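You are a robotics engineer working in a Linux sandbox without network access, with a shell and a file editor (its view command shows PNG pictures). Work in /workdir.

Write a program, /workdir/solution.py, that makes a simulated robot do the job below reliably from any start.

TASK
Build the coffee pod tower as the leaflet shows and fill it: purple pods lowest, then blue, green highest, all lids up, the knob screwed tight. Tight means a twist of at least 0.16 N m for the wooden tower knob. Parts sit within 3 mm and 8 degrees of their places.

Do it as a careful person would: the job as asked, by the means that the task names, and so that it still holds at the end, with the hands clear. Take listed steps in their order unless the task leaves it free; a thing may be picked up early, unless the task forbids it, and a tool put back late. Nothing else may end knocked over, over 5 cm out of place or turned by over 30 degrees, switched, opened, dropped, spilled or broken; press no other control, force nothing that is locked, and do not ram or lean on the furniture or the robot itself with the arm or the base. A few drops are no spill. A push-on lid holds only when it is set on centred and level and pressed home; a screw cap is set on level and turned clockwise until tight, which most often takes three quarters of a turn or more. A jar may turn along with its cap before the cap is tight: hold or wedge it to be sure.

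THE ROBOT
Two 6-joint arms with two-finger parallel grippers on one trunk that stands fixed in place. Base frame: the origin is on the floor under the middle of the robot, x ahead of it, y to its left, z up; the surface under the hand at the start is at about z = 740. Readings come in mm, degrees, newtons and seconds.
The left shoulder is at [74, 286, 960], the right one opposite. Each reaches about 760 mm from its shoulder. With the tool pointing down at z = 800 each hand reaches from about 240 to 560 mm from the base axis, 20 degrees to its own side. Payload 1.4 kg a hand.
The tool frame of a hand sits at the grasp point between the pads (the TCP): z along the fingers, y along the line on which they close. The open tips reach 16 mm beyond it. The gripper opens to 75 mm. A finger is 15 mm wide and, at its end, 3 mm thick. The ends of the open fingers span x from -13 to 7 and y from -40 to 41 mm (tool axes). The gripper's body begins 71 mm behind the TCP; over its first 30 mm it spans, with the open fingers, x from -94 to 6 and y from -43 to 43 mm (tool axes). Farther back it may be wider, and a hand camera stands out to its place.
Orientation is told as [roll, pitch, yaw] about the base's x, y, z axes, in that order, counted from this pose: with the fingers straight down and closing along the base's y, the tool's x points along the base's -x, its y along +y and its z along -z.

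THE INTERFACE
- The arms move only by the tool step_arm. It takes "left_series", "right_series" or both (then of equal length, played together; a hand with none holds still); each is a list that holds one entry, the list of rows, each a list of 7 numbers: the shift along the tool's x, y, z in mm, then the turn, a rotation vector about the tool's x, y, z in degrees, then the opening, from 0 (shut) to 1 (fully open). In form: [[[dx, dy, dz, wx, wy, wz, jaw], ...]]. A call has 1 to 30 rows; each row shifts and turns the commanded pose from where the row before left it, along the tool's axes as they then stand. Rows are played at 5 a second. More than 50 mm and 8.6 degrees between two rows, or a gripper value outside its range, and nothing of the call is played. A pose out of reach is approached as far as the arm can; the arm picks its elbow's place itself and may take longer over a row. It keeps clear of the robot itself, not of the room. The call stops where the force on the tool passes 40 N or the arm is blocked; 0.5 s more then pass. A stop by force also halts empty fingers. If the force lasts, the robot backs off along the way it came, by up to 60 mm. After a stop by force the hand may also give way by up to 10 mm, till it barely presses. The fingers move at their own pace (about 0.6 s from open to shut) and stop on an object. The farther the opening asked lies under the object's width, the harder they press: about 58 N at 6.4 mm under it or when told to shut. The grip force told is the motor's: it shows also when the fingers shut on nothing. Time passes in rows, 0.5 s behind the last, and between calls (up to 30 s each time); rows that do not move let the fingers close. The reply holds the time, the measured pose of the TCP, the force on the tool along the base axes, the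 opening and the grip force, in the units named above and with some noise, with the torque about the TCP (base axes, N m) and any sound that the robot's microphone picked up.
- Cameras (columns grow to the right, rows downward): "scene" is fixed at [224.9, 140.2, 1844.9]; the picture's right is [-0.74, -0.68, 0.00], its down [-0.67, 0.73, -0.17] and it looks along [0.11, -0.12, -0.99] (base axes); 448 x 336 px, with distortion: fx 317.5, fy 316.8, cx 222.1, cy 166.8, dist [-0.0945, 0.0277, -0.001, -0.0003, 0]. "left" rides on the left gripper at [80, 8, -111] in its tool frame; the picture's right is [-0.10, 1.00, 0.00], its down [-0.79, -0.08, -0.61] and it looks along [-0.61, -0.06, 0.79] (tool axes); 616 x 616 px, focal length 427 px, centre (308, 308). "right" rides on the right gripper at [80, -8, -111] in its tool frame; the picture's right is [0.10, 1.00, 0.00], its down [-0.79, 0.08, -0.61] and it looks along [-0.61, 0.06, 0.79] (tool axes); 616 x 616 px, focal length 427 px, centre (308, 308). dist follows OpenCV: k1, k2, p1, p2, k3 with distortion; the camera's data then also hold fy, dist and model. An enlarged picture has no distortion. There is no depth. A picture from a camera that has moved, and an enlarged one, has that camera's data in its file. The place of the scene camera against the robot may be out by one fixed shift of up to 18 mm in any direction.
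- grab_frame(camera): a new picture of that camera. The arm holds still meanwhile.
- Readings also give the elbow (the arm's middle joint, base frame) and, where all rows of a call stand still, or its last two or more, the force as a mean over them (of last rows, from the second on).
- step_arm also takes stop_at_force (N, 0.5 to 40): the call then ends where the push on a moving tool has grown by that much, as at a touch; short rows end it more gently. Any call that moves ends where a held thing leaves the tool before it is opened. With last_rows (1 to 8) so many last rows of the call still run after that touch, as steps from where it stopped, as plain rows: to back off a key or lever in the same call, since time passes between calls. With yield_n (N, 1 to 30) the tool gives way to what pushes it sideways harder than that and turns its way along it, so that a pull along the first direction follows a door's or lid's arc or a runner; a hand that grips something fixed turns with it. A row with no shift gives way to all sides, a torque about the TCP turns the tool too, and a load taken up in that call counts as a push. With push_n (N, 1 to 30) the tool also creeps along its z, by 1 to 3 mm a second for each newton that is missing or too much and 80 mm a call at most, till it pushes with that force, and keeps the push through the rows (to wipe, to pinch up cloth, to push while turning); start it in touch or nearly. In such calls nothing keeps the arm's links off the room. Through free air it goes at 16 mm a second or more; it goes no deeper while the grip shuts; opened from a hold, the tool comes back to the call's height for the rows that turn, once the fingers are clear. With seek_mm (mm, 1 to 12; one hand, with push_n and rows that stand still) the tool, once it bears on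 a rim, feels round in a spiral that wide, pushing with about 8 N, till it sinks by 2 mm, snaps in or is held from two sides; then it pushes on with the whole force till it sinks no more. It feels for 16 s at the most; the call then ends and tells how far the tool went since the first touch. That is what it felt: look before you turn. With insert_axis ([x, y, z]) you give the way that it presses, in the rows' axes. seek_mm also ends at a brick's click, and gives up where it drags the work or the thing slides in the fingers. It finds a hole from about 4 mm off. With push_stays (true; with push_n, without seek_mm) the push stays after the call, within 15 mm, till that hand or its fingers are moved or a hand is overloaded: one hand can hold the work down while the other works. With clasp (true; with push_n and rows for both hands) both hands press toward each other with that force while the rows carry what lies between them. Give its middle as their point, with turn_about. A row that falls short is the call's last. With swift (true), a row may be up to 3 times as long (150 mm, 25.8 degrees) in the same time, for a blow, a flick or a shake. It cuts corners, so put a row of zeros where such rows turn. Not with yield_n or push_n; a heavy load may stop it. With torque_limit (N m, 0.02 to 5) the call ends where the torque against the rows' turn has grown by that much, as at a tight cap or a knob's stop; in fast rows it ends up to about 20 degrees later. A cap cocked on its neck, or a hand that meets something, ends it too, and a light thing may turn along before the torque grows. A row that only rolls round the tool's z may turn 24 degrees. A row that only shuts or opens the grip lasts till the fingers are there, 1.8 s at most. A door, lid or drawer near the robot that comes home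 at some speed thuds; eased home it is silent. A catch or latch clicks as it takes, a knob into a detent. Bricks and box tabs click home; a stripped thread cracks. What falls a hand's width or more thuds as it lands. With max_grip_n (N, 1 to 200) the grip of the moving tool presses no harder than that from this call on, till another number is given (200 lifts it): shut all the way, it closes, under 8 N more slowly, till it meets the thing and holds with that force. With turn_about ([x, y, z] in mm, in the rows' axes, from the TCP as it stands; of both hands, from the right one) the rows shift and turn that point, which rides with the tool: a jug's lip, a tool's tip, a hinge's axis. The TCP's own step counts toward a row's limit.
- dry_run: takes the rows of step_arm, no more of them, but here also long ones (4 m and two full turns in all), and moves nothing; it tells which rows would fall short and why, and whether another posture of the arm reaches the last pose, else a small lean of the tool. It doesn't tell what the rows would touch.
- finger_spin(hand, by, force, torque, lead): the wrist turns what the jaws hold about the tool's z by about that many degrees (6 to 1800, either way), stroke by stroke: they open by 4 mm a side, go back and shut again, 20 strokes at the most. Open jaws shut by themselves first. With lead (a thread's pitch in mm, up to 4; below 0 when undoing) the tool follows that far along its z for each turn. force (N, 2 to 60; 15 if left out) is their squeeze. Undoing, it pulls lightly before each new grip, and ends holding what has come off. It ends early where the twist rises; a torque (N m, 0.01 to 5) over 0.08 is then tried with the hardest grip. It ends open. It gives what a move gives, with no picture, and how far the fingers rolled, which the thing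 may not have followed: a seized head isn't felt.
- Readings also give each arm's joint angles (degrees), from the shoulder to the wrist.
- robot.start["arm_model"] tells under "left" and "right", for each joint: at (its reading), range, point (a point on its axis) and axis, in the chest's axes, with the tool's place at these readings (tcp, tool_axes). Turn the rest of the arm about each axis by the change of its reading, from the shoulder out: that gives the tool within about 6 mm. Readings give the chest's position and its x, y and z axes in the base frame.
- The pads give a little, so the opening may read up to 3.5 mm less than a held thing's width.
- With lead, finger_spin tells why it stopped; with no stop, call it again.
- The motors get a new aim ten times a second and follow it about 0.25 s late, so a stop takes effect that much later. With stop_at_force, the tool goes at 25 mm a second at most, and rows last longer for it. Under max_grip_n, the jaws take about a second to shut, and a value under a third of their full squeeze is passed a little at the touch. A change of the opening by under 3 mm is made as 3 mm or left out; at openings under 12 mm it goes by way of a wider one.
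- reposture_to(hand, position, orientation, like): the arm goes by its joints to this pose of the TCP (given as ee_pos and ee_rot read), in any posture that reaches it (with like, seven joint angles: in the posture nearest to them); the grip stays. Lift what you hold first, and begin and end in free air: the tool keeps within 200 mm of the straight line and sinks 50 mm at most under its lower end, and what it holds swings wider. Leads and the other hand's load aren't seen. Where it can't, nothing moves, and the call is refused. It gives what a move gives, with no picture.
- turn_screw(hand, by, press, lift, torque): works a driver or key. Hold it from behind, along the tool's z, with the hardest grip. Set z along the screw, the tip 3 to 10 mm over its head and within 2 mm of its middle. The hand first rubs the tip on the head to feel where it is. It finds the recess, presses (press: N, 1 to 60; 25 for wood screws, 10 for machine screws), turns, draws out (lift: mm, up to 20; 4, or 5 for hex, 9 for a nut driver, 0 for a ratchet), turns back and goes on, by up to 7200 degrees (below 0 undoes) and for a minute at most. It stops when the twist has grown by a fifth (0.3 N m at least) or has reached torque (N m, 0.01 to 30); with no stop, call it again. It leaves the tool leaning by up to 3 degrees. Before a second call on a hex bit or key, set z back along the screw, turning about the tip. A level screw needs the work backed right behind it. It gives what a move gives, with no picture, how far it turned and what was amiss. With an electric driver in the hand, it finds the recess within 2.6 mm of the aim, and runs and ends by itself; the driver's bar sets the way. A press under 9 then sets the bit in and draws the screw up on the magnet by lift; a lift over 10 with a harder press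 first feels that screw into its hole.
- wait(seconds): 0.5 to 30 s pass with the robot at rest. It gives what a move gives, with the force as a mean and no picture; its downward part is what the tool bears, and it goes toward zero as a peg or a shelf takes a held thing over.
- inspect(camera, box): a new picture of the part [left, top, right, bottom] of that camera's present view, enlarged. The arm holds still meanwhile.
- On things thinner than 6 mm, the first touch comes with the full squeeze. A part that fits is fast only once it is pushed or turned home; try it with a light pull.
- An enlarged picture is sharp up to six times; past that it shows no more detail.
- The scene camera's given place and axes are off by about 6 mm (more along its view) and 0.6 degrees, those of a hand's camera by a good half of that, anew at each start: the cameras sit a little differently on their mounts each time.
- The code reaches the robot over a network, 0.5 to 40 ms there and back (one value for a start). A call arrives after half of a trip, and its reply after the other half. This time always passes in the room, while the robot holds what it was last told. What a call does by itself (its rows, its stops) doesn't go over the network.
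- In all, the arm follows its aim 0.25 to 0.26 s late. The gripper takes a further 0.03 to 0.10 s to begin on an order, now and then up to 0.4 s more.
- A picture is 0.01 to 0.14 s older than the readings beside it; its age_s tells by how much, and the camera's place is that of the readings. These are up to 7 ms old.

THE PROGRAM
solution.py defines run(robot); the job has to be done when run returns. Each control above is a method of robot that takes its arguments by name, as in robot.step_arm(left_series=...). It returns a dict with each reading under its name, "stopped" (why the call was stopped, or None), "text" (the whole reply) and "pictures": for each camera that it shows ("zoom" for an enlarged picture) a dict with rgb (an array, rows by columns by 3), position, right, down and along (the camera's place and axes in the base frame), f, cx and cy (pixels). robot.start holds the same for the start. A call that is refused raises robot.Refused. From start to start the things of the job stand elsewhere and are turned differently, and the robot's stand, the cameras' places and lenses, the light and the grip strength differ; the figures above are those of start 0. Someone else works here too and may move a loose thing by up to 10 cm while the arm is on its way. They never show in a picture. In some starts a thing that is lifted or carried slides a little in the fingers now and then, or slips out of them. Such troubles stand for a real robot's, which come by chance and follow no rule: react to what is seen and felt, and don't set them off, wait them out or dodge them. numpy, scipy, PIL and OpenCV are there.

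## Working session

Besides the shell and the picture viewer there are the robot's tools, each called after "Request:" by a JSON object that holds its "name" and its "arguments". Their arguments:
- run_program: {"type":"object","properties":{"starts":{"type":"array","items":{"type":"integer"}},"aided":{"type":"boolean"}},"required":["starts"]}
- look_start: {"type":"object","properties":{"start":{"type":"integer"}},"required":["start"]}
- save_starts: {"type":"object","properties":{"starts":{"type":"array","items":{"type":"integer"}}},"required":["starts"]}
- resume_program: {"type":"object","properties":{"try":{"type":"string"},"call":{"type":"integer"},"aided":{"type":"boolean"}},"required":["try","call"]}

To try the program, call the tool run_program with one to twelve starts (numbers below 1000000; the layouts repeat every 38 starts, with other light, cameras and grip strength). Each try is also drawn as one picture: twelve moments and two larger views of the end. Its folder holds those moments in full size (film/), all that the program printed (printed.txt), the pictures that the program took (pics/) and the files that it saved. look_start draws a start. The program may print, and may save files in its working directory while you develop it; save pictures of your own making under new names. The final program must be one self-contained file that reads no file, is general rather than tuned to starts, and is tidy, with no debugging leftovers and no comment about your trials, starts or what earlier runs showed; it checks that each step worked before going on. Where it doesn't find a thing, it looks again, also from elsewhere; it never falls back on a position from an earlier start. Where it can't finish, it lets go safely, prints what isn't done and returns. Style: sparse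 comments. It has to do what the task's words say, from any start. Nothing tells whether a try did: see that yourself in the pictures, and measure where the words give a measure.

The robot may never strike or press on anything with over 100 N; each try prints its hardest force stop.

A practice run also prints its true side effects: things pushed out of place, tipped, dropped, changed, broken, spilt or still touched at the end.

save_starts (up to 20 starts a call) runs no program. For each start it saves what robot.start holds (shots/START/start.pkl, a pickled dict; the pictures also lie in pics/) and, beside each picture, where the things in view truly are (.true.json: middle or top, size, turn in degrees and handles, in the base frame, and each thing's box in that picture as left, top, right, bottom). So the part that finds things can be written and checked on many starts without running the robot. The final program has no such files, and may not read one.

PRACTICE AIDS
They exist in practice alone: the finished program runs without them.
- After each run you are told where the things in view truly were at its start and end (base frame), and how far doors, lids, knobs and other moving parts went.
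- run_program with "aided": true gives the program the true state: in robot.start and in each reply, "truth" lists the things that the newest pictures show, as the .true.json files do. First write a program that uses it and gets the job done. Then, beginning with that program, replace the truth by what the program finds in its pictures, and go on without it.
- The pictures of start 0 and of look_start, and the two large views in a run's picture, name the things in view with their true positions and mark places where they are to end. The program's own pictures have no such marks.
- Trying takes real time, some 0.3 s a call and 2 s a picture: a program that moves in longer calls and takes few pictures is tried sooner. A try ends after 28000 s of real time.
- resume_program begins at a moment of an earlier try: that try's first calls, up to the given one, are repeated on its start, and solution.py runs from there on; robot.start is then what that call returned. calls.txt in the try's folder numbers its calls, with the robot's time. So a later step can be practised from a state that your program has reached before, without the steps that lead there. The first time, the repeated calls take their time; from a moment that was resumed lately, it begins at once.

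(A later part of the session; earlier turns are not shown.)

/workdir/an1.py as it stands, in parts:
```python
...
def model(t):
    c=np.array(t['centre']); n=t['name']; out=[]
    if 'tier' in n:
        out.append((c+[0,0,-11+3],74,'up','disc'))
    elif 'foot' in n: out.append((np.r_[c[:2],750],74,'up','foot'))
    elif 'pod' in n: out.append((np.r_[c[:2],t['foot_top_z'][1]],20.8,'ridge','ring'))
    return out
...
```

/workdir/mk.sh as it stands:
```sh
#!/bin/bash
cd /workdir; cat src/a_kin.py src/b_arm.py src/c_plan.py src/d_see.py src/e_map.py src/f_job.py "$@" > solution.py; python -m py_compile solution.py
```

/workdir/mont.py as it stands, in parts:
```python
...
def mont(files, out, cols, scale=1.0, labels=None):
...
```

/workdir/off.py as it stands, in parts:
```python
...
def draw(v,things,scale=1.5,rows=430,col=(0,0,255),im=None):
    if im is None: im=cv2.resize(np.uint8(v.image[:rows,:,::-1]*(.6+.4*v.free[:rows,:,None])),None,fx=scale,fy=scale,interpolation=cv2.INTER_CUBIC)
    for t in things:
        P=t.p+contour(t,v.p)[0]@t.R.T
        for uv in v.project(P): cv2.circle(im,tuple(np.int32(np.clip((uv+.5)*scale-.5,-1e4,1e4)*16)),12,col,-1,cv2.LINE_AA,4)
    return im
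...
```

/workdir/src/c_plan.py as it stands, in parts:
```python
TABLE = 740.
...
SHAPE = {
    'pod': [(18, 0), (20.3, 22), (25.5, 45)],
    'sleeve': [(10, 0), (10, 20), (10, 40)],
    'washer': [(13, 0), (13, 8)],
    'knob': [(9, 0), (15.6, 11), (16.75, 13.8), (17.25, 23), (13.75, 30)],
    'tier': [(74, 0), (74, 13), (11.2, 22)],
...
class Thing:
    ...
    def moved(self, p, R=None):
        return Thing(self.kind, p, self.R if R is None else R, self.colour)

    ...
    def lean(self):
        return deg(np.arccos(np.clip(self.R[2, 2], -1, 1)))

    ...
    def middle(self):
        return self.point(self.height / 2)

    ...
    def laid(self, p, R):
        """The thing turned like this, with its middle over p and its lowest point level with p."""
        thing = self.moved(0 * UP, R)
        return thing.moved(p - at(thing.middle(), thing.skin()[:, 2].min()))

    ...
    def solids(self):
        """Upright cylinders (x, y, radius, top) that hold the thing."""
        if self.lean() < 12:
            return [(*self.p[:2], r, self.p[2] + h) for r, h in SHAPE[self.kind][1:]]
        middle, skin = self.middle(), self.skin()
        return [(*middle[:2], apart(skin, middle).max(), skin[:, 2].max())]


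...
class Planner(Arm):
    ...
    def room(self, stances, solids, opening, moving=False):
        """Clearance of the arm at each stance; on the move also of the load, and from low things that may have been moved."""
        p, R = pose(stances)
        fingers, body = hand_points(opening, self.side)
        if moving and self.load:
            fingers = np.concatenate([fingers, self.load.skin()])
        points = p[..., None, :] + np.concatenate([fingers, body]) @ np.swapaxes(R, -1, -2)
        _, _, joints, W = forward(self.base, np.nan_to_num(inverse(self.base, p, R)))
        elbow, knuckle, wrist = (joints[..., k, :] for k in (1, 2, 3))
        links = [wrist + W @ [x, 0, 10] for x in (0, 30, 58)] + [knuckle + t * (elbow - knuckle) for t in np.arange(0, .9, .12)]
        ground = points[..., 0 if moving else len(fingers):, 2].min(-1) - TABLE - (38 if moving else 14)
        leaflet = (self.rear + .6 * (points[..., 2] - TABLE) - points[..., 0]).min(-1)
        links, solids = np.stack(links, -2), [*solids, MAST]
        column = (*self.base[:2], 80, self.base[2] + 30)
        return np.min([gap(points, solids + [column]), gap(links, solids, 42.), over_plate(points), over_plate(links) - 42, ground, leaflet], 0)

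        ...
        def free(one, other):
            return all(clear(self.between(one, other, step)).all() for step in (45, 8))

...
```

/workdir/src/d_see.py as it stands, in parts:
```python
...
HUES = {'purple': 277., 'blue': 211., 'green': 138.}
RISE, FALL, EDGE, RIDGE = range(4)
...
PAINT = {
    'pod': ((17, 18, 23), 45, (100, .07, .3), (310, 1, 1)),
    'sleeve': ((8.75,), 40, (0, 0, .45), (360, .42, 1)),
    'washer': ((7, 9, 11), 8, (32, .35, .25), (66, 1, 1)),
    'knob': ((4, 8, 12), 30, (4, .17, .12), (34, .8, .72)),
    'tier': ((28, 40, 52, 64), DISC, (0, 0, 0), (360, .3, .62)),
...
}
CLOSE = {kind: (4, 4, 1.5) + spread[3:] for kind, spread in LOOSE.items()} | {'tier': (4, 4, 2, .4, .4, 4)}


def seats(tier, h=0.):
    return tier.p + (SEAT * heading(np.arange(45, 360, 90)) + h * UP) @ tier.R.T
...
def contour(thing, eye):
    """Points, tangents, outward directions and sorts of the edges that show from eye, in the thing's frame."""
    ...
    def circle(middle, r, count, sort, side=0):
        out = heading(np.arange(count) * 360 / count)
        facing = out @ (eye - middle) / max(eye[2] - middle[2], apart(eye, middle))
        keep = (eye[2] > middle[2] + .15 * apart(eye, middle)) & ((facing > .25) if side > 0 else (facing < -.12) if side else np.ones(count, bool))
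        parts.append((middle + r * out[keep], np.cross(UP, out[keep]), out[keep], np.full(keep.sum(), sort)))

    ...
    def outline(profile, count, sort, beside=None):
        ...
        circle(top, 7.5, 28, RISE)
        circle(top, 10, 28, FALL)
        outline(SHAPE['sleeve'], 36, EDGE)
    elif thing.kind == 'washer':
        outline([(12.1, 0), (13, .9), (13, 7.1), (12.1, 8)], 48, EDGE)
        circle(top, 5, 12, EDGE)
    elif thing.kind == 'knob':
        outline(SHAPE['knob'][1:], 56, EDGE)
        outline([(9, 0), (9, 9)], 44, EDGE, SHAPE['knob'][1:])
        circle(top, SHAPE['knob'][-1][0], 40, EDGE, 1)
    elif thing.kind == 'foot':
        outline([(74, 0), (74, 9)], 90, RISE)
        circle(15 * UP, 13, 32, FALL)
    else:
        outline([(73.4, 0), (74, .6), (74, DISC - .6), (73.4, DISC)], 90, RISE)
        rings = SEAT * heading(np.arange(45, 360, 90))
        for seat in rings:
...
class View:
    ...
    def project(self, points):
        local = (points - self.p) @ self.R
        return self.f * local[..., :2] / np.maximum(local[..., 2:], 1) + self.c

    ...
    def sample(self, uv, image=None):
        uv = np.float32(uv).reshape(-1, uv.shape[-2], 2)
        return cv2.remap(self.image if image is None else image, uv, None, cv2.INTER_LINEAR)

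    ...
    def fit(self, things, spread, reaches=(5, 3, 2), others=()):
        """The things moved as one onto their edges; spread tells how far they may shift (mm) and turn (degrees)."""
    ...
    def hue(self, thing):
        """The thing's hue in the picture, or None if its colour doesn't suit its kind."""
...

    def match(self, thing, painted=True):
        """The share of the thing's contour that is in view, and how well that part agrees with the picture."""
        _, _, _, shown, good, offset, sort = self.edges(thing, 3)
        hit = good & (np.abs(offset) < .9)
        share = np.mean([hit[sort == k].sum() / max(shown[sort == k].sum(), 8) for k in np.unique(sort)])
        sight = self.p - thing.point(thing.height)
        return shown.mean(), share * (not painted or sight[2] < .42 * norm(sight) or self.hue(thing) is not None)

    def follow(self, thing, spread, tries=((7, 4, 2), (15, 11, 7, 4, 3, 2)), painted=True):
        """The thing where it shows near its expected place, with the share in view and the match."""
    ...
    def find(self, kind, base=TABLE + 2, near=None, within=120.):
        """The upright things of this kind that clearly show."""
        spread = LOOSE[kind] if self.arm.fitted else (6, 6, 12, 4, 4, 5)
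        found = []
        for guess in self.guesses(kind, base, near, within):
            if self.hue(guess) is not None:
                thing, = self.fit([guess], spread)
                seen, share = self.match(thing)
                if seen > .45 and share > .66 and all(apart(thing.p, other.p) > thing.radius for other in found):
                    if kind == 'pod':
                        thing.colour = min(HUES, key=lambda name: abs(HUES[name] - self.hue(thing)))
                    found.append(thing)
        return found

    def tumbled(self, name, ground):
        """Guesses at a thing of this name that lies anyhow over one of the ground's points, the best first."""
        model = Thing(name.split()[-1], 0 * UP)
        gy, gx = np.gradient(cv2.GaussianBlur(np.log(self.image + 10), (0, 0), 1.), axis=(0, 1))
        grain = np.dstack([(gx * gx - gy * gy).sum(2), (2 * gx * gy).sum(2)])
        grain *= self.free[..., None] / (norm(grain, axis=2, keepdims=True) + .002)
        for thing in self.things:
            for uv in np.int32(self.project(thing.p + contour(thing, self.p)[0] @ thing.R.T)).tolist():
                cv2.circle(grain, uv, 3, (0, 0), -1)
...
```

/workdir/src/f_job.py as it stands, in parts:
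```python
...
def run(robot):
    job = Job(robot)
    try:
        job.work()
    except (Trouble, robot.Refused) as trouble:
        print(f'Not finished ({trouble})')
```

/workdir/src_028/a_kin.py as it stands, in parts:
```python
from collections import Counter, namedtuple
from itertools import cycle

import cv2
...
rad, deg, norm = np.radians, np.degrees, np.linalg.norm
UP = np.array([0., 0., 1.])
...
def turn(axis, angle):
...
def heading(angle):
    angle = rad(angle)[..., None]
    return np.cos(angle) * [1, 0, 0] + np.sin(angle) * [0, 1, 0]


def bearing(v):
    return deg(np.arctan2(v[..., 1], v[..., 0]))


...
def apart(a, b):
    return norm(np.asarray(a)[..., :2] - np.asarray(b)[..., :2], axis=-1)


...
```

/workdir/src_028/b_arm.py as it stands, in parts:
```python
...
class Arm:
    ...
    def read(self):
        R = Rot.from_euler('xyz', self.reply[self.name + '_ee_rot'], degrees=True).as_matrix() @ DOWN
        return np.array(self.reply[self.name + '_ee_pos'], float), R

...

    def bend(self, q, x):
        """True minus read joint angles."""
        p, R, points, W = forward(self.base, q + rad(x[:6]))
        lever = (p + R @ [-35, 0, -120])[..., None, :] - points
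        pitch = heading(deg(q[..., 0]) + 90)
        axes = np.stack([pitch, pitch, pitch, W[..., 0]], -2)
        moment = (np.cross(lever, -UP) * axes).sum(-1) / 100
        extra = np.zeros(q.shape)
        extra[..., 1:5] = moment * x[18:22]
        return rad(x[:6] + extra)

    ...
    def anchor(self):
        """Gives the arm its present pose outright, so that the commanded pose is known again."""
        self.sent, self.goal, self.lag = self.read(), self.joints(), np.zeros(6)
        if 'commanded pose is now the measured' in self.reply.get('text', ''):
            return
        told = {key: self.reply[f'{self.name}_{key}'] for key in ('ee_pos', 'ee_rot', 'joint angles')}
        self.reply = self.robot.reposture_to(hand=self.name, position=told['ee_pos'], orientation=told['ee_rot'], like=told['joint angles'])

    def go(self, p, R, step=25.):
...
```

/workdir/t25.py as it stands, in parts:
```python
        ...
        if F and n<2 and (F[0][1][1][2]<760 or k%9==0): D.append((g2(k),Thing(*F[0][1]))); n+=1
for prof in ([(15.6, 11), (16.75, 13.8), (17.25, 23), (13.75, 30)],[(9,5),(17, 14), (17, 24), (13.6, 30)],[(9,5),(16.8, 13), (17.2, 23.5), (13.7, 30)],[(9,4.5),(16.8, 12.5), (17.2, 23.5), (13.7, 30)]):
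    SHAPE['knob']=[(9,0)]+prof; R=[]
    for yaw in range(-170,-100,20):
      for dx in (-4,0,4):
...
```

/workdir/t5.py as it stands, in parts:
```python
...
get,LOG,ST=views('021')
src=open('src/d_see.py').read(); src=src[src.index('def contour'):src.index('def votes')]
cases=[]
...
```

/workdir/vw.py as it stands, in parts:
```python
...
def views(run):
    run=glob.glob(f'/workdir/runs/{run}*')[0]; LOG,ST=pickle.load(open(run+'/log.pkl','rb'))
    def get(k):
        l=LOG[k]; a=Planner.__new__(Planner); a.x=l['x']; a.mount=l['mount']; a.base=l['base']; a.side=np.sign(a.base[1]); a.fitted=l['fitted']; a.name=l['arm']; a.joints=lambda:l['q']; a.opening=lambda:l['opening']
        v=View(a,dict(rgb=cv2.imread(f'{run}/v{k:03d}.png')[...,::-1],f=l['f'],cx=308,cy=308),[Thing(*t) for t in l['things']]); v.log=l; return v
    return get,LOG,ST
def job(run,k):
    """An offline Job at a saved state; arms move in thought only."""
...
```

```bash
cd /workdir && export OMP_NUM_THREADS=1 && cat off.py && python - <<'E'
import re
s=open('src/c_plan.py').read()
s=s.replace("'knob': [(9, 0), (15.6, 11), (16.75, 13.8), (17.25, 23), (13.75, 30)],","'knob': [(9, 0), (9, 5), (16.8, 13), (17.2, 23.5), (13.7, 30)],")
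open('src/c_plan.py','w').write(s)
s=open('src/d_see.py').read()
s=s.replace("outline([(9, 0), (9, 9)], 44, EDGE, SHAPE['knob'][1:])","outline(SHAPE['knob'][:2], 32, EDGE, SHAPE['knob'][1:])")
open('src/d_see.py','w').write(s)
s=open('t25.py').read()
s=s.replace("range(-170,-100,20)","range(110,171,20)").replace("for prof in ([(15.6, 11), (16.75, 13.8), (17.25, 23), (13.75, 30)],[(9,5),(17, 14), (17, 24), (13.6, 30)],[(9,5),(16.8, 13), (17.2, 23.5), (13.7, 30)],[(9,4.5),(16.8, 12.5), (17.2, 23.5), (13.7, 30)]):","for prof in ([(9,5),(16.8, 13), (17.2, 23.5), (13.7, 30)],[(9,4.5),(16.8, 12.5), (17.2, 23.5), (13.7, 30)]):")
open('t25.py','w').write(s)
E
python t25.py
```

```text
import pickle,sys,glob,time,os
for f in ('a_kin','b_arm','c_plan','d_see','e_map','f_job'):
    if os.path.exists(f'/workdir/src/{f}.py'): exec(compile(open(f'/workdir/src/{f}.py').read(),f'/workdir/src/{f}.py','exec'))
from mont import mont
np.set_printoptions(precision=2,suppress=True,linewidth=220)
class Rb: pass
def load(path):
    D=pickle.load(open(path,'rb')); r=Rb(); r.start=D['start']; A={h:Planner(r,h) for h in ('left','right')}; V=[]
    for l in D['log']:
        if 'cam' in l:
            if l['cam']=='scene' or l['box'] is not None: continue
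            l=dict(arm=l['cam'],reply=l['o'],pic=l['pic'],truth=l['o2']['truth'])
        a=A[l['arm']]; a.reply=l['reply']; v=View(a,l['pic']); v.truth=l['truth']; V.append(v)
    return D,A,V
def draw(v,things,scale=1.5,rows=430,col=(0,0,255),im=None):
    if im is None: im=cv2.resize(np.uint8(v.image[:rows,:,::-1]*(.6+.4*v.free[:rows,:,None])),None,fx=scale,fy=scale,interpolation=cv2.INTER_CUBIC)
    for t in things:
        P=t.p+contour(t,v.p)[0]@t.R.T
        for uv in v.project(P): cv2.circle(im,tuple(np.int32(np.clip((uv+.5)*scale-.5,-1e4,1e4)*16)),12,col,-1,cv2.LINE_AA,4)
    return im
def survey(path):
    D,A,V=load(path); S=Survey([A['left'],A['right']])
    for v in V: S.add(v)
    return D,A,V,S
def devlog(path,s=0):
    g={}; exec(open('/workdir/src/cal.py').read(),g); r=Rb(); r.start=pickle.load(open(f'/workdir/shots/{s}/start.pkl','rb')); A={}
    for h in ('left','right'):
        a=A[h]=Planner(r,h); x,mp,mR=g['CAL'][s,h]; a.x=np.array(x); a.mount=(np.array(mp),np.array(mR)); a.fitted=True
    V=[]
    for l in pickle.load(open(path,'rb')):
        a=A[l['arm']]; a.joints=lambda l=l:l['q']; a.opening=lambda l=l:l['open']; v=View(a,l['pic']); v.tag=l['tag']; v.truth=l['truth']; v.tool=l['tool']; V.append(v)
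    return V
0.3452278059019632 [321.92  36.8  761.41] 76.29693383920711 150.1906298078801
    [0.77, 0.79, 0.81, 0.8, 0.7, 0.78, 0.76, 0.73, 0.83, 0.83]
0.3611836948001045 [322.46  34.98 760.31] 69.95984222575858 111.29837782477452
    [0.7, 0.77, 0.83, 0.86, 0.67, 0.74, 0.78, 0.75, 0.76, 0.83]
```

View /workdir/view/m.png

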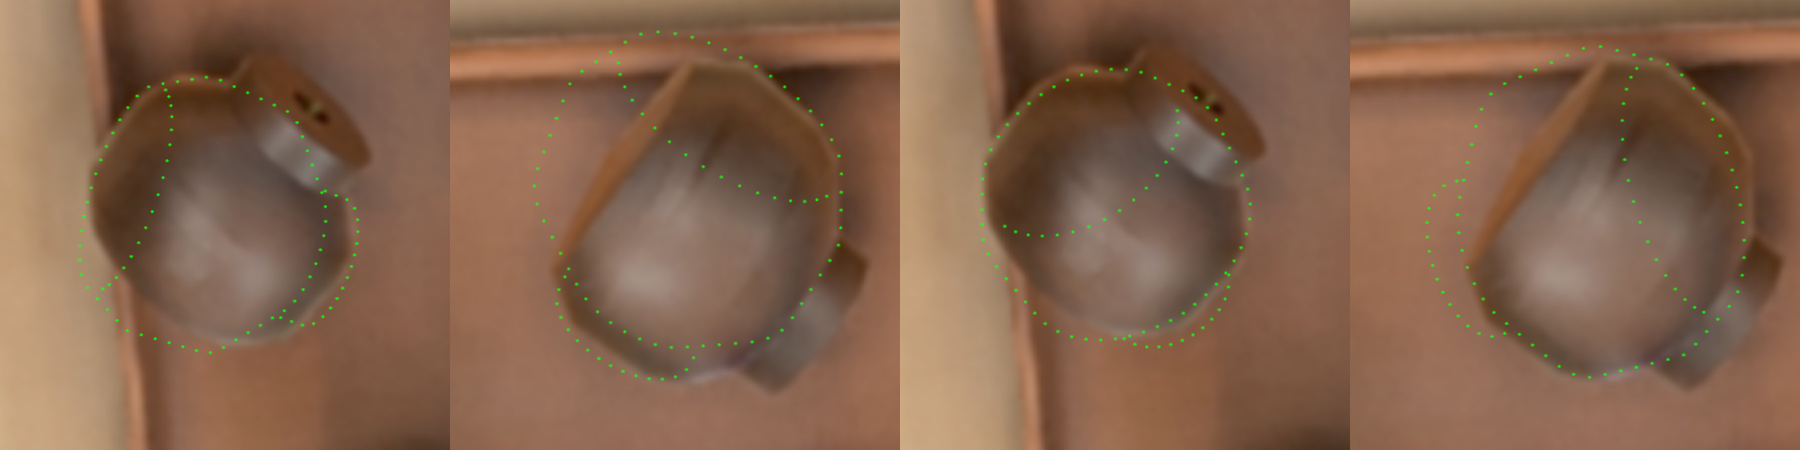

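```bash
cd /workdir && export OMP_NUM_THREADS=1 && sed -i 's/range(110,171,20)/range(0,360,20)/' t25.py && python t25.py
```

```text
0.4684249084249084 [318.17  36.64 763.06] 87.01901798322169 42.64819610395327
    [0.77, 0.79, 0.81, 0.8, 0.7, 0.78, 0.76, 0.73, 0.83, 0.83]
0.41654291654291653 [318.71  36.35 760.52] 92.57107728583505 36.80787592726449
    [0.7, 0.77, 0.83, 0.86, 0.67, 0.74, 0.78, 0.75, 0.76, 0.83]
```

View /workdir/view/m.png

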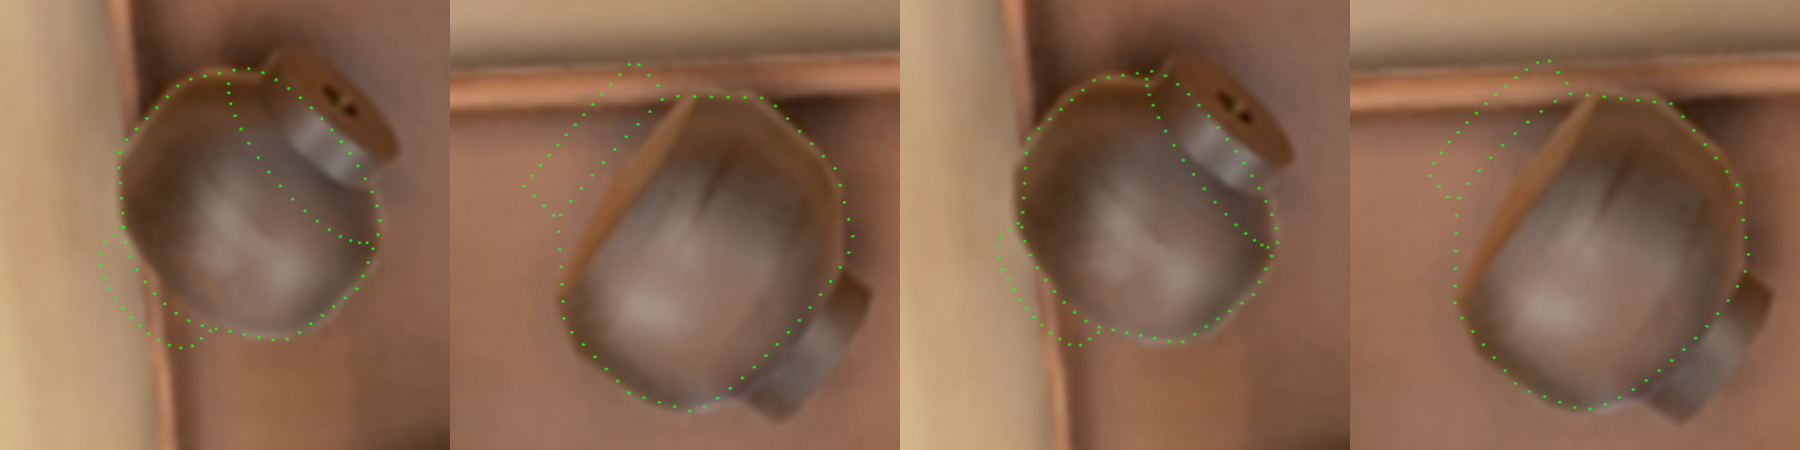

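```bash
cd /workdir && export OMP_NUM_THREADS=1 && cat > t26.py <<'E'
from vw import *
get,LOG,ST=views('029_start6'); ims=[]
V=[get(14),get(15)]
for v in V: v.things=[]
g=Thing('knob',0*UP).laid(np.array([318.17,36.6,746]),turn(2,rad(222))@turn(1,rad(90))); g.p=g.p-5*g.R[:,2]
f,=V[0].fit([g],(5,5,3,10,10,10),(11,7,4,3,2),V[1:])
print(g.middle(),f.middle(),f.lean(),bearing(f.R[:,2]),[v.match(f,False) for v in V],[v.hue(f) for v in V])
for t in (g,f):
    for v in V:
        u=v.project(t.middle()); im=draw(v,[t],4,col=(0,255,0)); im=np.uint8(255*(im/255.)**.7); ims.append(cv2.getRectSubPix(im,(450,450),tuple(map(float,u*4))))
mont(ims,'/workdir/view/m.png',4,1)
E
python t26.py
```

```text
[321.89  39.95 763.2 ] [324.15  41.94 761.37] 90.2866399152715 -129.91018059629556 [(np.float64(1.0), np.float64(0.581081081081081)), (np.float64(1.0), np.float64(0.68))] [np.float32(19.05527), np.float32(19.500666)]
```

View /workdir/view/m.png

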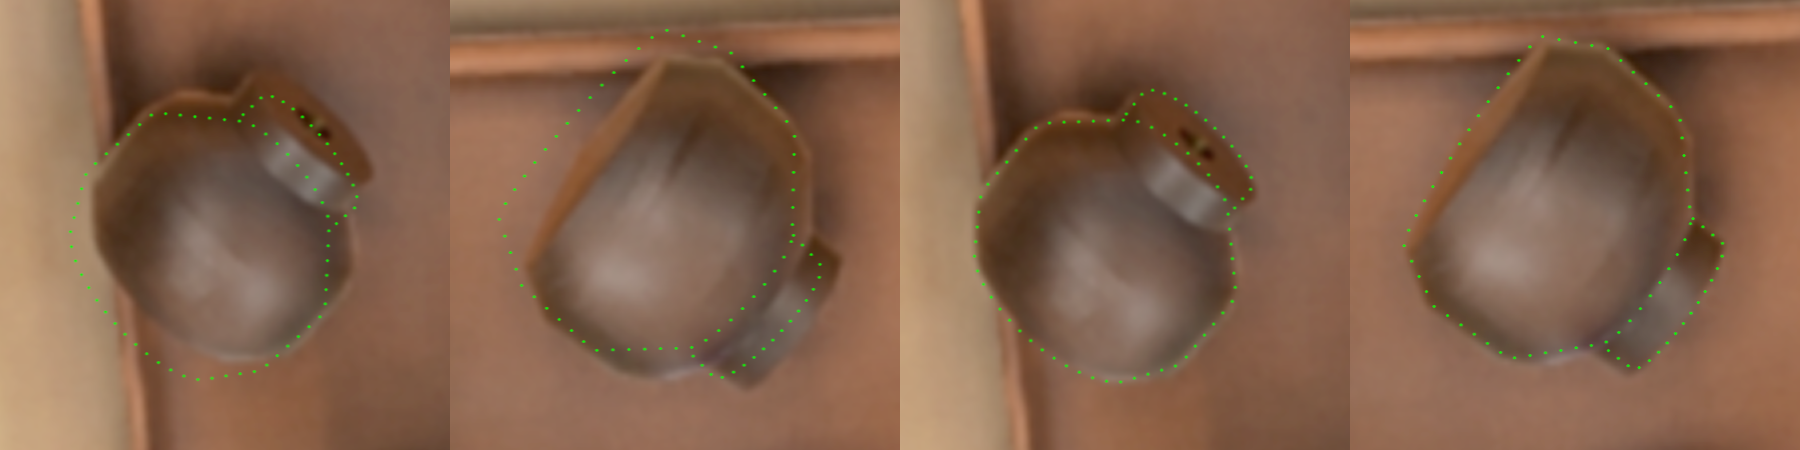

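```bash
cd /workdir && ls runs | tail -12; grep -n "> tighten" runs/028_start5/spy.txt; awk '/> tighten/{f=1} f' runs/028_start5/spy.txt | grep -v "follow\|sink" | cut -c1-260 | tail -60
```

```text
023_start1
024_start1
025_start1
026_start1
027_start1
028_start2
028_start3
028_start4
028_start5
028_start6
028_start7
029_start6
2575:## > tighten ()
1778 step_arm l rows 1 [-0.2 -0.1  0.   0.  -0.   0. ] jaw 0.67  t 2020.5 F [-0.9, 1.1, -1.4] T -0.01 open 49.7 0.0 p [381.8  43.6 974.6] 
1779 step_arm l rows 2 [0. 0. 0. 0. 0. 0.] jaw 0.00 {'max_grip_n': 200} t 2021.6 F [0.2, -0.2, 1.4] T -0.01 open 33.6 54.0 p [381.4  43.6 974.7] 
1780 step_arm l rows 2 [0. 0. 0. 0. 0. 0.] jaw 0.00 {'max_grip_n': 200} t 2022.5 F [1.0, -0.3, 1.4] T 0.0 open 33.6 54.2 p [381.4  43.6 974.7] 
1781 step_arm l rows 30 [ -8.3  -2.3  -3.1  20.9  -1.7 118.1] jaw 0.00 {'torque_limit': 0.25} t 2029.0 F [-0.3, 0.2, 0.4] T 0.1 open 33.6 54.1 p [381.   42.2 974.4] 
1782 step_arm l rows 2 [0. 0. 0. 0. 0. 0.] jaw 0.67  t 2030.2 F [1.0, -0.2, -0.7] T 0.02 open 50.4 0.0 p [382.9  41.4 975.5] 
1783 step_arm l rows 16 [   7.     1.7   -5.8  -20.9    1.7 -118.1] jaw 0.67  t 2033.9 F [1.3, -0.6, 0.0] T -0.02 open 50.4 0.0 p [381.7  40.1 983.2] 
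1784 step_arm l rows 1 [-0.8  1.9  0.1 -0.3 -0.3 -0.1] jaw 0.67  t 2034.6 F [1.5, -0.6, 0.4] T -0.03 open 50.4 0.0 p [381.3  42.6 981.1] 
1785 step_arm l rows 1 [-0.7  0.5  0.1  0.1 -0.3 -0. ] jaw 0.67  t 2035.3 F [1.2, -1.2, -0.1] T 0.01 open 50.4 0.2 p [381.4  44.2 981.2] 
1786 step_arm l rows 1 [0. 0. 0. 0. 0. 0.] jaw 0.67  t 2036.0 F [1.3, -0.6, 0.1] T 0.03 open 50.4 0.1 p [381.4  44.1 981.1] 
1787 grab_frame l rows 0  jaw 0.00 {'camera': 'left'}
## view 156 [-38.5 411.5 974.8  59.8 -10. ]
## < align [ 1.3  0.3 -0.2]
1788 step_arm l rows 1 [-0.5  0.1  4.3  0.3 -0.1 -0.1] jaw 0.67  t 2037.0 F [1.8, -1.6, 1.5] T 0.01 open 50.4 0.0 p [382.1  44.4 977.4] 
1789 step_arm l rows 1 [ 0.2 -0.1  2.7  0.1 -0.  -0. ] jaw 0.67  t 2037.7 F [1.6, -1.2, 0.9] T 0.02 open 50.4 0.1 p [382.6  45.9 975. ] 
1790 step_arm l rows 1 [ 0.6 -0.8  2.4  0.1  0.  -0. ] jaw 0.67  t 2038.4 F [1.7, -1.4, 0.5] T -0.03 open 50.4 0.0 p [382.9  44.7 974.1] 
1791 step_arm l rows 1 [ 0.6 -0.2  2.4  0.1  0.1 -0. ] jaw 0.67  t 2039.2 F [0.5, -1.3, 0.5] T 0.02 open 50.4 0.0 p [383.3  45.5 970.9] 
1792 step_arm l rows 1 [ 0.5 -0.5 -0.1  0.1 -0.  -0. ] jaw 0.67  t 2039.9 F [1.7, -2.4, 1.1] T -0.02 open 50.4 0.0 p [382.6  45.4 970.9] 
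1793 step_arm l rows 1 [ 0.1 -0.6 -0.1 -0.   0.   0.1] jaw 0.67  t 2040.6 F [-0.6, -0.8, -1.4] T -0.01 open 50.4 0.1 p [382.8  44.9 971.2] 
1794 step_arm l rows 1 [ 0.1 -0.3 -0.1 -0.1  0.1  0.1] jaw 0.67  t 2041.3 F [-1.8, 1.0, -1.3] T 0.0 open 50.4 0.0 p [383.2  44.3 971.4] 
1795 step_arm l rows 2 [0. 0. 0. 0. 0. 0.] jaw 0.00 {'max_grip_n': 200} t 2042.9 F [0.5, 1.0, 1.3] T 0.0 open 33.6 54.1 p [383.2  45.1 973. ] 
1796 step_arm l rows 2 [0. 0. 0. 0. 0. 0.] jaw 0.00 {'max_grip_n': 200} t 2043.8 F [0.5, 0.0, 1.4] T 0.0 open 33.6 53.8 p [383.2  45.1 973. ] 
1797 step_arm l rows 30 [ -8.9  -2.3  -5.9  21.   -1.8 118.1] jaw 0.00 {'torque_limit': 0.25} t 2051.2 F [2.3, -1.8, -0.1] T 0.28 open 33.6 54.1 p [382.7  43.7 973.2] 
1798 step_arm l rows 2 [0. 0. 0. 0. 0. 0.] jaw 0.67  t 2052.3 F [0.8, -1.0, -0.7] T 0.03 open 49.7 0.0 p [383.3  43.5 974.3] 
1799 step_arm l rows 16 [   7.     1.8   -5.7  -21.     1.8 -118.1] jaw 0.67  t 2056.0 F [3.9, -3.4, 2.1] T 0.04 open 49.7 0.0 p [384.3  41.  984.4] 
1800 step_arm l rows 1 [ 0.3  2.  -0.1 -0.4 -0.  -0.1] jaw 0.67  t 2056.7 F [0.0, 1.0, -0.9] T -0.01 open 49.7 0.0 p [383.7  42.8 983.1] 
1801 step_arm l rows 1 [ 0.3  1.  -0.1 -0.   0.1  0. ] jaw 0.67  t 2057.5 F [-0.9, 0.8, -0.8] T 0.0 open 49.7 0.1 p [383.5  43.4 983.3] 
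1802 step_arm l rows 1 [ 0.3  0.6 -0.1 -0.  -0.   0. ] jaw 0.67  t 2058.2 F [1.3, -1.2, 0.0] T 0.02 open 49.7 0.0 p [383.4  43.4 983.2] 
1803 step_arm l rows 1 [ 0.2  0.6 -0.  -0.   0.   0. ] jaw 0.67  t 2058.9 F [2.3, -1.8, 0.0] T 0.03 open 49.7 0.1 p [382.4  44.6 983.2] 
1804 step_arm l rows 1 [0. 0. 0. 0. 0. 0.] jaw 0.67  t 2059.6 F [1.5, -1.0, -0.1] T 0.0 open 49.7 0.0 p [382.3  44.6 983.1] 
1805 grab_frame l rows 0  jaw 0.00 {'camera': 'left'}
## view 157 [-38.4 411.7 974.8  59.7 -10. ]
1806 step_arm l rows 1 [ 2.8 -0.1  4.4  0.1 -0.1 -0. ] jaw 0.67  t 2060.6 F [1.9, -1.7, 0.9] T -0.01 open 49.7 0.1 p [379.7  45.7 978.6] 
1807 step_arm l rows 1 [-0.  -1.1  3.1  0.2 -0.1 -0.1] jaw 0.67  t 2061.3 F [-0.1, -0.2, 1.3] T -0.03 open 49.7 0.0 p [381.1  44.8 976.9] 
1808 step_arm l rows 1 [ 0.4 -0.4  2.4  0.  -0.1  0.1] jaw 0.67  t 2062.0 F [0.9, -1.6, 0.6] T -0.04 open 49.7 0.0 p [380.5  44.4 973.6] 
1809 step_arm l rows 1 [ 0.1 -0.4  2.5  0.   0.   0. ] jaw 0.67  t 2062.7 F [-1.9, 2.0, -0.7] T -0.02 open 49.7 0.1 p [381.1  43.2 971.1] 
1810 step_arm l rows 1 [-0.3  0.4  0.  -0.   0.   0. ] jaw 0.67  t 2063.4 F [0.3, -0.7, 0.7] T -0.02 open 49.7 0.1 p [381.4  43.7 971.4] 
1811 step_arm l rows 2 [0. 0. 0. 0. 0. 0.] jaw 0.00 {'max_grip_n': 200} t 2065.1 F [-0.8, 1.1, 0.4] T -0.03 open 33.9 53.7 p [380.9  45.5 970.8] 
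1812 step_arm l rows 2 [0. 0. 0. 0. 0. 0.] jaw 0.00 {'max_grip_n': 200} t 2066.0 F [-1.0, 0.1, 0.4] T 0.01 open 33.9 53.6 p [380.9  45.5 970.8] 
1813 step_arm l rows 30 [ -9.4  -2.2  -7.2  20.9  -1.8 118.1] jaw 0.00 {'torque_limit': 0.25} t 2067.3 F [-0.8, 1.4, -0.2] T -0.14 open 33.9 53.7 p [383.6  45.2 970.4] ['stopped in row 3 (left hand): the torque grew by the amount asked; the commanded pose is n
1814 step_arm l rows 2 [0. 0. 0. 0. 0. 0.] jaw 0.67  t 2068.4 F [1.5, -0.6, 0.8] T -0.03 open 49.7 0.0 p [383.4  44.8 970.5] 
1815 step_arm l rows 2 [ 1.7 -0.6 -5.  -0.7 -0.  -6.8] jaw 0.67  t 2069.3 F [1.1, -0.9, 1.1] T -0.02 open 49.7 0.0 p [382.4  42.7 972.4] 
1816 step_arm l rows 1 [ 0.3  0.9 -0.1  0.  -0.1  0.2] jaw 0.67  t 2070.0 F [1.1, -1.3, 0.0] T -0.02 open 49.7 0.0 p [381.4  43.6 973.7] 
1817 step_arm l rows 1 [0. 0. 0. 0. 0. 0.] jaw 0.67  t 2070.7 F [1.0, -1.6, 0.0] T -0.02 open 49.7 0.0 p [381.4  43.5 973.6] 
1818 grab_frame l rows 0  jaw 0.00 {'camera': 'left'}
## view 158 [-38.5 410.9 975.   59.9 -10. ]
1819 step_arm l rows 1 [ 0.4  0.2  2.4 -0.  -0.1  0.2] jaw 0.67  t 2071.8 F [1.4, -0.8, 1.1] T 0.02 open 49.7 0.1 p [380.7  44.5 971.4] 
1820 step_arm l rows 1 [-0.3 -0.4  0.   0.1 -0.1  0. ] jaw 0.67  t 2072.5 F [1.8, -0.8, 1.0] T -0.01 open 49.7 0.1 p [380.7  44.5 971.4] 
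1821 step_arm l rows 1 [-0.3 -0.4  0.   0.1 -0.1  0. ] jaw 0.67  t 2073.2 F [-0.1, 0.0, -0.6] T 0.02 open 49.7 0.1 p [380.8  44.6 971.3] 
1822 step_arm l rows 1 [-0.2 -0.4  0.   0.1 -0.1  0. ] jaw 0.67  t 2073.9 F [5.5, -4.6, 2.4] T 0.03 open 49.7 0.1 p [381.8  43.1 971.6] 
1823 step_arm l rows 1 [ 0.   0.6 -0.  -0.2  0.1  0. ] jaw 0.67  t 2074.6 F [0.9, -0.7, -0.2] T -0.03 open 49.7 0.2 p [381.8  44.2 970.4] 
1824 step_arm l rows 2 [0. 0. 0. 0. 0. 0.] jaw 0.00 {'max_grip_n': 200} t 2076.2 F [-0.7, 0.7, -0.1] T 0.11 open 33.6 53.5 p [381.6  44.  972. ] 
1825 step_arm l rows 2 [0. 0. 0. 0. 0. 0.] jaw 0.00 {'max_grip_n': 200} t 2077.2 F [-0.4, 1.8, -0.3] T 0.13 open 33.6 53.7 p [381.7  44.  972. ] 
1826 step_arm l rows 30 [ -5.2  -2.4   2.8  20.9  -1.3 118.1] jaw 0.00 {'torque_limit': 0.25} t 2078.6 F [-3.3, 2.1, 0.0] T -0.06 open 33.6 53.5 p [381.3  44.5 971.9] ['stopped in row 3 (left hand): the torque grew by the amount asked; the commanded pose is no
1827 step_arm l rows 2 [0. 0. 0. 0. 0. 0.] jaw 0.67  t 2079.7 F [-1.4, -0.1, -0.4] T 0.03 open 49.7 0.1 p [381.2  44.4 972. ] 
1828 step_arm l rows 2 [-0.4 -0.4 -3.  -1.4  0.5 -6.3] jaw 0.67  t 2080.7 F [-4.4, 3.5, -1.7] T 0.04 open 49.7 0.1 p [381.4  44.1 975.7] 
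1829 step_arm l rows 1 [0. 0. 0. 0. 0. 0.] jaw 0.67  t 2081.4 F [-1.1, 0.8, -1.9] T 0.0 open 49.7 0.1 p [381.1  43.5 975.8] 
1830 grab_frame l rows 0  jaw 0.00 {'camera': 'left'}
## view 159 [-38.5 410.9 975.   59.9 -10. ]
1831 step_arm l rows 2 [ -6.    0.4 -29.7   0.   -0.   -0. ] jaw 0.67  t 2082.6 F [-3.8, 3.4, -3.3] T 0.0 open 49.7 0.0 p [ 379.8   42.9 1005.1] 
1832 step_arm l rows 24 [-18.8 570.5  32.6  -8.8  11.9 -42.3] jaw 0.67  t 2089.6 F [0.7, 0.6, -0.1] T -0.01 open 49.7 0.2 p [ 150.1  485.3 1009.3] 
```

```bash
cd /workdir && cp -r src src_030 && python - <<'E'
def sub(path, pairs):
    s=open(path).read()
    for a,b in pairs:
        assert s.count(a)==1,(path,a,s.count(a))
        s=s.replace(a,b)
    open(path,'w').write(s)
sub('src/a_kin.py',[("from itertools import cycle\n","from contextlib import suppress\nfrom itertools import cycle\n")])
sub('src/b_arm.py',[
("""        self.reply = self.robot.reposture_to(hand=self.name, position=told['ee_pos'], orientation=told['ee_rot'], like=told['joint angles'])
""","""        with suppress(self.robot.Refused):
            self.reply = self.robot.reposture_to(hand=self.name, position=told['ee_pos'], orientation=told['ee_rot'], like=told['joint angles'])
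"""),
("""    def bend(self, q, x):""","""    def twist(self):
        return self.reply[self.name + '_ft_torque'][2]

    def bend(self, q, x):"""),
])
sub('src/c_plan.py',[
("""        points = p[..., None, :] + np.concatenate([fingers, body]) @ np.swapaxes(R, -1, -2)
""","""        hand = np.concatenate([fingers, body])
        points = p[..., None, :] + hand @ np.swapaxes(R, -1, -2)
"""),
("""        ground = points[..., 0 if moving else len(fingers):, 2].min(-1) - TABLE - (38 if moving else 14)
""","""        ground = points[..., moving | (hand[:, 2] < -30), 2].min(-1) - TABLE - (38 if moving else 14)
"""),
])
s=open('src/d_see.py').read()
i=s.index("    def tumbled(self")
s=s[:i]+'''    def tumbled(self, model, ground):
        """Guesses, with their scores, at a thing like the model that lies anyhow over one of the ground's points."""
        if model.kind in ('tier', 'foot'):
            guesses = [guess for rise in (2, 12, 25) for guess in self.guesses(model.kind, TABLE + rise, None, 0)]
            return [(guess, .3) for guess in guesses if apart(ground, guess.p).min() < 5 and not any(map(guess.same, self.things))]
        gy, gx = np.gradient(cv2.GaussianBlur(np.log(self.image + 10), (0, 0), 1.), axis=(0, 1))
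        grain = np.dstack([(gx * gx - gy * gy).sum(2), (2 * gx * gy).sum(2)])
        grain *= self.free[..., None] / (norm(grain, axis=2, keepdims=True) + .002)
        for thing in self.things:
            for uv in np.int32(self.project(thing.p + contour(thing, self.p)[0] @ thing.R.T)).tolist():
                cv2.circle(grain, uv, 3, (0, 0), -1)
        grain = cv2.GaussianBlur(grain, (0, 0), 2.5)
        paint = self.free * (cv2.inRange(cv2.cvtColor(self.image / 255, cv2.COLOR_RGB2HSV), *PAINT[model.kind][2:]) > 0)
        ground = ground[apart(ground, self.p) < np.minimum(1.3 * (self.p[2] - ground[:, 2]), 350)]
        if len(ground):
            ground = ground[self.sample(self.project(ground + model.radius * UP), cv2.blur(paint, (15, 15)))[0] > .3]
        cells = np.unique(ground // [90, 90, 30], axis=0, return_inverse=True)[1].ravel()
        angles = [(0, 0), (0, 180)] + [(yaw, lean) for lean in (45, 85) for yaw in range(0, 360, 15)]
        poses = [model.laid(0 * UP, turn(2, rad(yaw)) @ turn(1, rad(lean))) for yaw, lean in angles]
        scores = np.zeros((len(ground), len(poses)))
        for cell in np.unique(cells):
            places = ground[cells == cell]
            middle = places.mean(0)
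            for k, thing in enumerate(poses):
                points, along = (part @ thing.R.T for part in contour(thing, self.p - middle)[:2])
                points = points + thing.p
                uv = self.project(middle + points)
                angle = 2 * bearing(self.project(middle + points + .1 * along) - uv)
                hits = -(self.sample(self.project(places[:, None] + points), grain) * heading(angle)[:, :2]).sum(2)
                quarters = [hits[:, part].mean(1) for part in np.array_split(np.argsort(bearing(uv - uv.mean(0))), 4)]
                scores[cells == cell, k] = (hits.mean(1) + np.min(quarters, 0)) / 2
        guesses, best = [], scores.max(1)
        while len(guesses) < 8 and best.max(initial=0) > .08:
            k = best.argmax()
            thing = poses[scores[k].argmax()]
            guesses.append((thing.moved(thing.p + ground[k]), best[k]))
            best[apart(ground, ground[k]) < 7] = 0
        return guesses
'''
open('src/d_see.py','w').write(s)
sub('src/d_see.py',[
("""                    if kind == 'pod':
                        thing.colour = min(HUES, key=lambda name: abs(HUES[name] - self.hue(thing)))
""","""                    thing.colour = self.colour(thing)
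"""),
("""    def match(self, thing, painted=True):""","""    def colour(self, thing):
        hue = self.hue(thing)
        if thing.kind == 'pod' and hue is not None:
            return min(HUES, key=lambda name: abs(HUES[name] - hue))

    def match(self, thing, painted=True):"""),
("""| {'tier': (4, 4, 2, .4, .4, 4)}
""","""| {'tier': (4, 4, 2, .4, .4, 4)}
# The same for a thing that lies anyhow: when it's first seen, and later on.
TUMBLED, LEANING = (5, 5, 4, 10, 10, 10), (3, 3, 1, 3, 3, 4)
"""),
])
E
cat > t24.py <<'E'
from vw import *
def level(J,things):
    P=J.ground.points.reshape(-1,3).copy(); P[:,2]=J.ground.level(P)
    for t in things:
        for x,y,r,top in t.solids():
            if r>12: P[:,2]=np.maximum(P[:,2],top*(apart(P,[x,y])<r))
    return P
def test(run,k,name,true,ims):
    v=get(k); v.things=[t for t in v.things if apart(t.p,true)>30 and not (run.startswith('029') and t.kind=='pod' and not t.colour)]
    t0=time.time(); G=v.tumbled(Thing(name.split()[-1],0*UP),level(J,v.things)); t1=time.time(); R=[]
    for g,s in G:
        f,seen,share=v.follow(g,TUMBLED,[(9,6,4,3,2)]); R.append((share,seen,s,f))
    print(run,k,name,f'{t1-t0:.1f}s',' | '.join(f"{'*' if apart(f.middle(),true)<25 else ''}{s:.2f} sh{share:.2f} l{f.lean():.0f}" for share,seen,s,f in R))
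    im=draw(v,[r[3] for r in R if r[0]<=.5],1); draw(v,[r[3] for r in R if r[0]>.5],1,im=im,col=(0,255,0)); ims.append(im)
if __name__=='__main__':
    ims=[]
    get,LOG,ST=views('028_start6'); J=job('028_start6',10)
    for k in (65,68,70,132,151,152): test('028',k,'sleeve',[436,76],ims)
    get,LOG,ST=views('029_start6')
    for k in (3,15,17): test('029',k,'blue pod',[372,-115],ims)
    for k in (14,15,16): test('029',k,'knob',[330,33],ims)
    mont(ims,'/workdir/view/m.png',3,1)
E
OMP_NUM_THREADS=1 python t24.py
```

```text
028 65 sleeve 2.1s *0.39 sh0.52 l93 | 0.23 sh0.00 l44 | 0.20 sh0.00 l85 | 0.20 sh0.38 l174 | 0.17 sh0.00 l45 | *0.17 sh0.36 l69 | 0.17 sh0.34 l88 | 0.17 sh0.23 l88
028 68 sleeve 2.1s *0.32 sh0.64 l76 | 0.24 sh0.50 l85 | 0.24 sh0.47 l77 | 0.21 sh0.40 l84 | 0.21 sh0.31 l78 | 0.20 sh0.33 l57 | 0.20 sh0.00 l85 | 0.16 sh0.00 l85
028 70 sleeve 0.7s 0.20 sh0.00 l40 | 0.17 sh0.00 l97 | 0.17 sh0.27 l46 | 0.14 sh0.27 l45 | 0.14 sh0.00 l85 | 0.13 sh0.16 l87 | 0.12 sh0.00 l81 | 0.10 sh0.00 l96
028 132 sleeve 0.9s *0.33 sh0.77 l77 | 0.20 sh0.36 l78 | 0.19 sh0.23 l82 | *0.17 sh0.45 l43 | 0.17 sh0.00 l83 | 0.17 sh0.53 l92 | 0.16 sh0.00 l46 | 0.15 sh0.31 l83
028 151 sleeve 2.5s 0.19 sh0.41 l45 | 0.14 sh0.44 l94 | 0.12 sh0.19 l86 | 0.12 sh0.34 l92 | 0.12 sh0.50 l67 | 0.12 sh0.39 l43 | 0.11 sh0.33 l49 | 0.11 sh0.47 l85
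028 152 sleeve 1.1s 0.20 sh0.21 l85 | 0.18 sh0.36 l88 | 0.15 sh0.00 l84 | 0.15 sh0.35 l85 | 0.14 sh0.29 l84 | 0.14 sh0.35 l169 | 0.14 sh0.23 l86 | 0.14 sh0.25 l85
029 3 blue pod 2.0s *0.55 sh0.76 l86 | *0.39 sh0.28 l53 | *0.36 sh0.29 l32 | *0.35 sh0.31 l44 | *0.33 sh0.28 l45 | *0.32 sh0.39 l19 | *0.32 sh0.25 l48 | *0.27 sh0.62 l91
029 15 blue pod 2.3s 0.33 sh0.00 l83 | 0.31 sh0.00 l48 | 0.28 sh0.38 l46 | 0.27 sh0.00 l82 | 0.26 sh0.00 l80 | 0.25 sh0.16 l57 | 0.25 sh0.24 l45 | 0.24 sh0.00 l88
029 17 blue pod 1.9s 0.26 sh0.00 l43 | *0.22 sh0.74 l87 | 0.21 sh0.00 l93 | 0.20 sh0.00 l84 | *0.20 sh0.21 l39 | 0.20 sh0.00 l42 | 0.19 sh0.83 l0 | 0.18 sh0.00 l83
029 14 knob 2.6s *0.32 sh0.48 l170 | 0.24 sh0.38 l177 | *0.23 sh0.61 l171 | 0.21 sh0.26 l37 | 0.19 sh0.26 l56 | *0.18 sh0.51 l82 | 0.18 sh0.21 l178 | *0.17 sh0.32 l82
029 15 knob 3.6s *0.34 sh0.46 l172 | 0.28 sh0.35 l40 | 0.26 sh0.32 l95 | *0.24 sh0.35 l101 | *0.24 sh0.45 l167 | *0.23 sh0.40 l75 | 0.21 sh0.41 l169 | *0.21 sh0.24 l47
029 16 knob 2.8s 0.20 sh0.32 l40 | 0.19 sh0.17 l83 | 0.17 sh0.37 l43 | 0.16 sh0.23 l85 | 0.14 sh0.35 l88 | 0.14 sh0.36 l41 | 0.14 sh0.24 l43 | 0.12 sh0.19 l43
```

```bash
cd /workdir && python - <<'E'
def sub(path, pairs):
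    s=open(path).read()
    for a,b in pairs:
        assert s.count(a)==1,(path,a,s.count(a))
        s=s.replace(a,b)
    open(path,'w').write(s)
sub('src/d_see.py',[
("""        guesses, best = [], scores.max(1)
        while len(guesses) < 8 and best.max(initial=0) > .08:
            k = best.argmax()
            thing = poses[scores[k].argmax()]
            guesses.append((thing.moved(thing.p + ground[k]), best[k]))
            best[apart(ground, ground[k]) < 7] = 0
        return guesses
""","""        guesses, axes = [], np.array([thing.R[:, 2] for thing in poses])
        while len(guesses) < 24 and scores.max(initial=0) > .1:
            i, k = np.unravel_index(scores.argmax(), scores.shape)
            thing, _, share = self.follow(poses[k].moved(poses[k].p + ground[i]), TUMBLED, [(9, 6, 4, 3, 2)])
            guesses.append((thing, scores[i, k] + share / 2 * (self.colour(thing) == model.colour)))
            scores[np.ix_(apart(ground, ground[i]) < 9, axes @ axes[k] > .3)] = 0
        return sorted(guesses, key=lambda guess: -guess[1])
"""),
("return [(guess, .3) for guess in guesses","return [(guess, .6) for guess in guesses"),
("""        paint = self.free * (cv2.inRange(cv2.cvtColor(self.image / 255, cv2.COLOR_RGB2HSV), *PAINT[model.kind][2:]) > 0)
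""","""        hsv = cv2.cvtColor(self.image / 255, cv2.COLOR_RGB2HSV)
        paint = self.free * (cv2.inRange(hsv, *PAINT[model.kind][2:]) > 0)
        if model.colour:
            paint *= np.abs(hsv[..., 0] - HUES[model.colour]) < 38
"""),
])
s=open('t24.py').read()
s=s.replace("G=v.tumbled(Thing(name.split()[-1],0*UP),","G=v.tumbled(Thing(name.split()[-1],0*UP,colour=name.split()[0] if 'pod' in name else None),").replace("for g,s in G:","for g,s in G[:8]:")
open('t24.py','w').write(s)
E
OMP_NUM_THREADS=1 python t24.py
```

```text
028 65 sleeve 4.4s *0.65 sh0.62 l96 | *0.62 sh0.62 l76 | *0.40 sh0.48 l61 | 0.39 sh0.43 l174 | 0.38 sh0.53 l61 | 0.36 sh0.48 l74 | 0.35 sh0.28 l80 | 0.34 sh0.30 l89
028 68 sleeve 3.7s *0.64 sh0.62 l77 | *0.63 sh0.71 l102 | 0.49 sh0.48 l86 | 0.48 sh0.48 l49 | 0.47 sh0.44 l76 | 0.41 sh0.38 l80 | 0.37 sh0.31 l72 | 0.36 sh0.36 l61
028 70 sleeve 1.3s 0.30 sh0.18 l45 | 0.24 sh0.26 l89 | 0.20 sh0.00 l39 | 0.20 sh0.21 l85 | 0.14 sh0.00 l85 | 0.12 sh0.00 l85 | 0.12 sh0.00 l82 | 0.11 sh0.00 l104
028 132 sleeve 1.5s *0.71 sh0.79 l78 | *0.61 sh0.77 l101 | 0.57 sh0.68 l90 | 0.38 sh0.00 l79 | 0.37 sh0.48 l86 | 0.36 sh0.00 l81 | 0.35 sh0.44 l78 | 0.35 sh0.51 l89
028 151 sleeve 3.0s 0.44 sh0.68 l81 | 0.43 sh0.62 l49 | 0.43 sh0.62 l83 | 0.41 sh0.56 l170 | 0.40 sh0.38 l46 | 0.40 sh0.52 l73 | 0.37 sh0.50 l67 | 0.36 sh0.52 l103
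028 152 sleeve 1.6s 0.41 sh0.61 l86 | 0.36 sh0.33 l87 | 0.33 sh0.42 l85 | 0.33 sh0.27 l98 | 0.32 sh0.21 l85 | 0.32 sh0.24 l86 | 0.31 sh0.41 l172 | 0.31 sh0.21 l84
029 3 blue pod 1.8s *0.93 sh0.74 l87 | *0.53 sh0.46 l173 | *0.53 sh0.30 l50 | *0.51 sh0.33 l20 | *0.51 sh0.24 l48 | *0.46 sh0.30 l43 | *0.40 sh0.31 l28 | *0.39 sh0.36 l102
029 15 blue pod 2.5s *0.56 sh0.90 l80 | *0.42 sh0.44 l168 | 0.41 sh0.34 l98 | *0.37 sh0.37 l24 | *0.35 sh0.30 l85 | 0.35 sh0.32 l59 | 0.34 sh0.37 l86 | *0.34 sh0.26 l32
029 17 blue pod 1.1s *0.59 sh0.83 l84 | *0.48 sh0.53 l79 | *0.42 sh0.53 l168 | *0.32 sh0.37 l65 | *0.32 sh0.43 l31 | 0.32 sh0.47 l179 | *0.31 sh0.36 l6 | *0.30 sh0.18 l39
029 14 knob 3.2s *0.56 sh0.63 l159 | *0.56 sh0.52 l5 | *0.54 sh0.50 l101 | *0.47 sh0.37 l85 | *0.44 sh0.35 l95 | 0.43 sh0.39 l175 | 0.41 sh0.33 l36 | *0.39 sh0.38 l83
029 15 knob 4.4s *0.57 sh0.55 l158 | *0.55 sh0.51 l43 | 0.45 sh0.48 l39 | *0.43 sh0.36 l78 | 0.42 sh0.37 l82 | *0.42 sh0.40 l87 | *0.42 sh0.39 l21 | *0.41 sh0.42 l82
029 16 knob 2.6s 0.36 sh0.24 l31 | 0.36 sh0.38 l41 | 0.32 sh0.25 l96 | 0.32 sh0.38 l89 | 0.31 sh0.31 l78 | 0.29 sh0.32 l78 | 0.27 sh0.22 l86 | 0.27 sh0.24 l174
```

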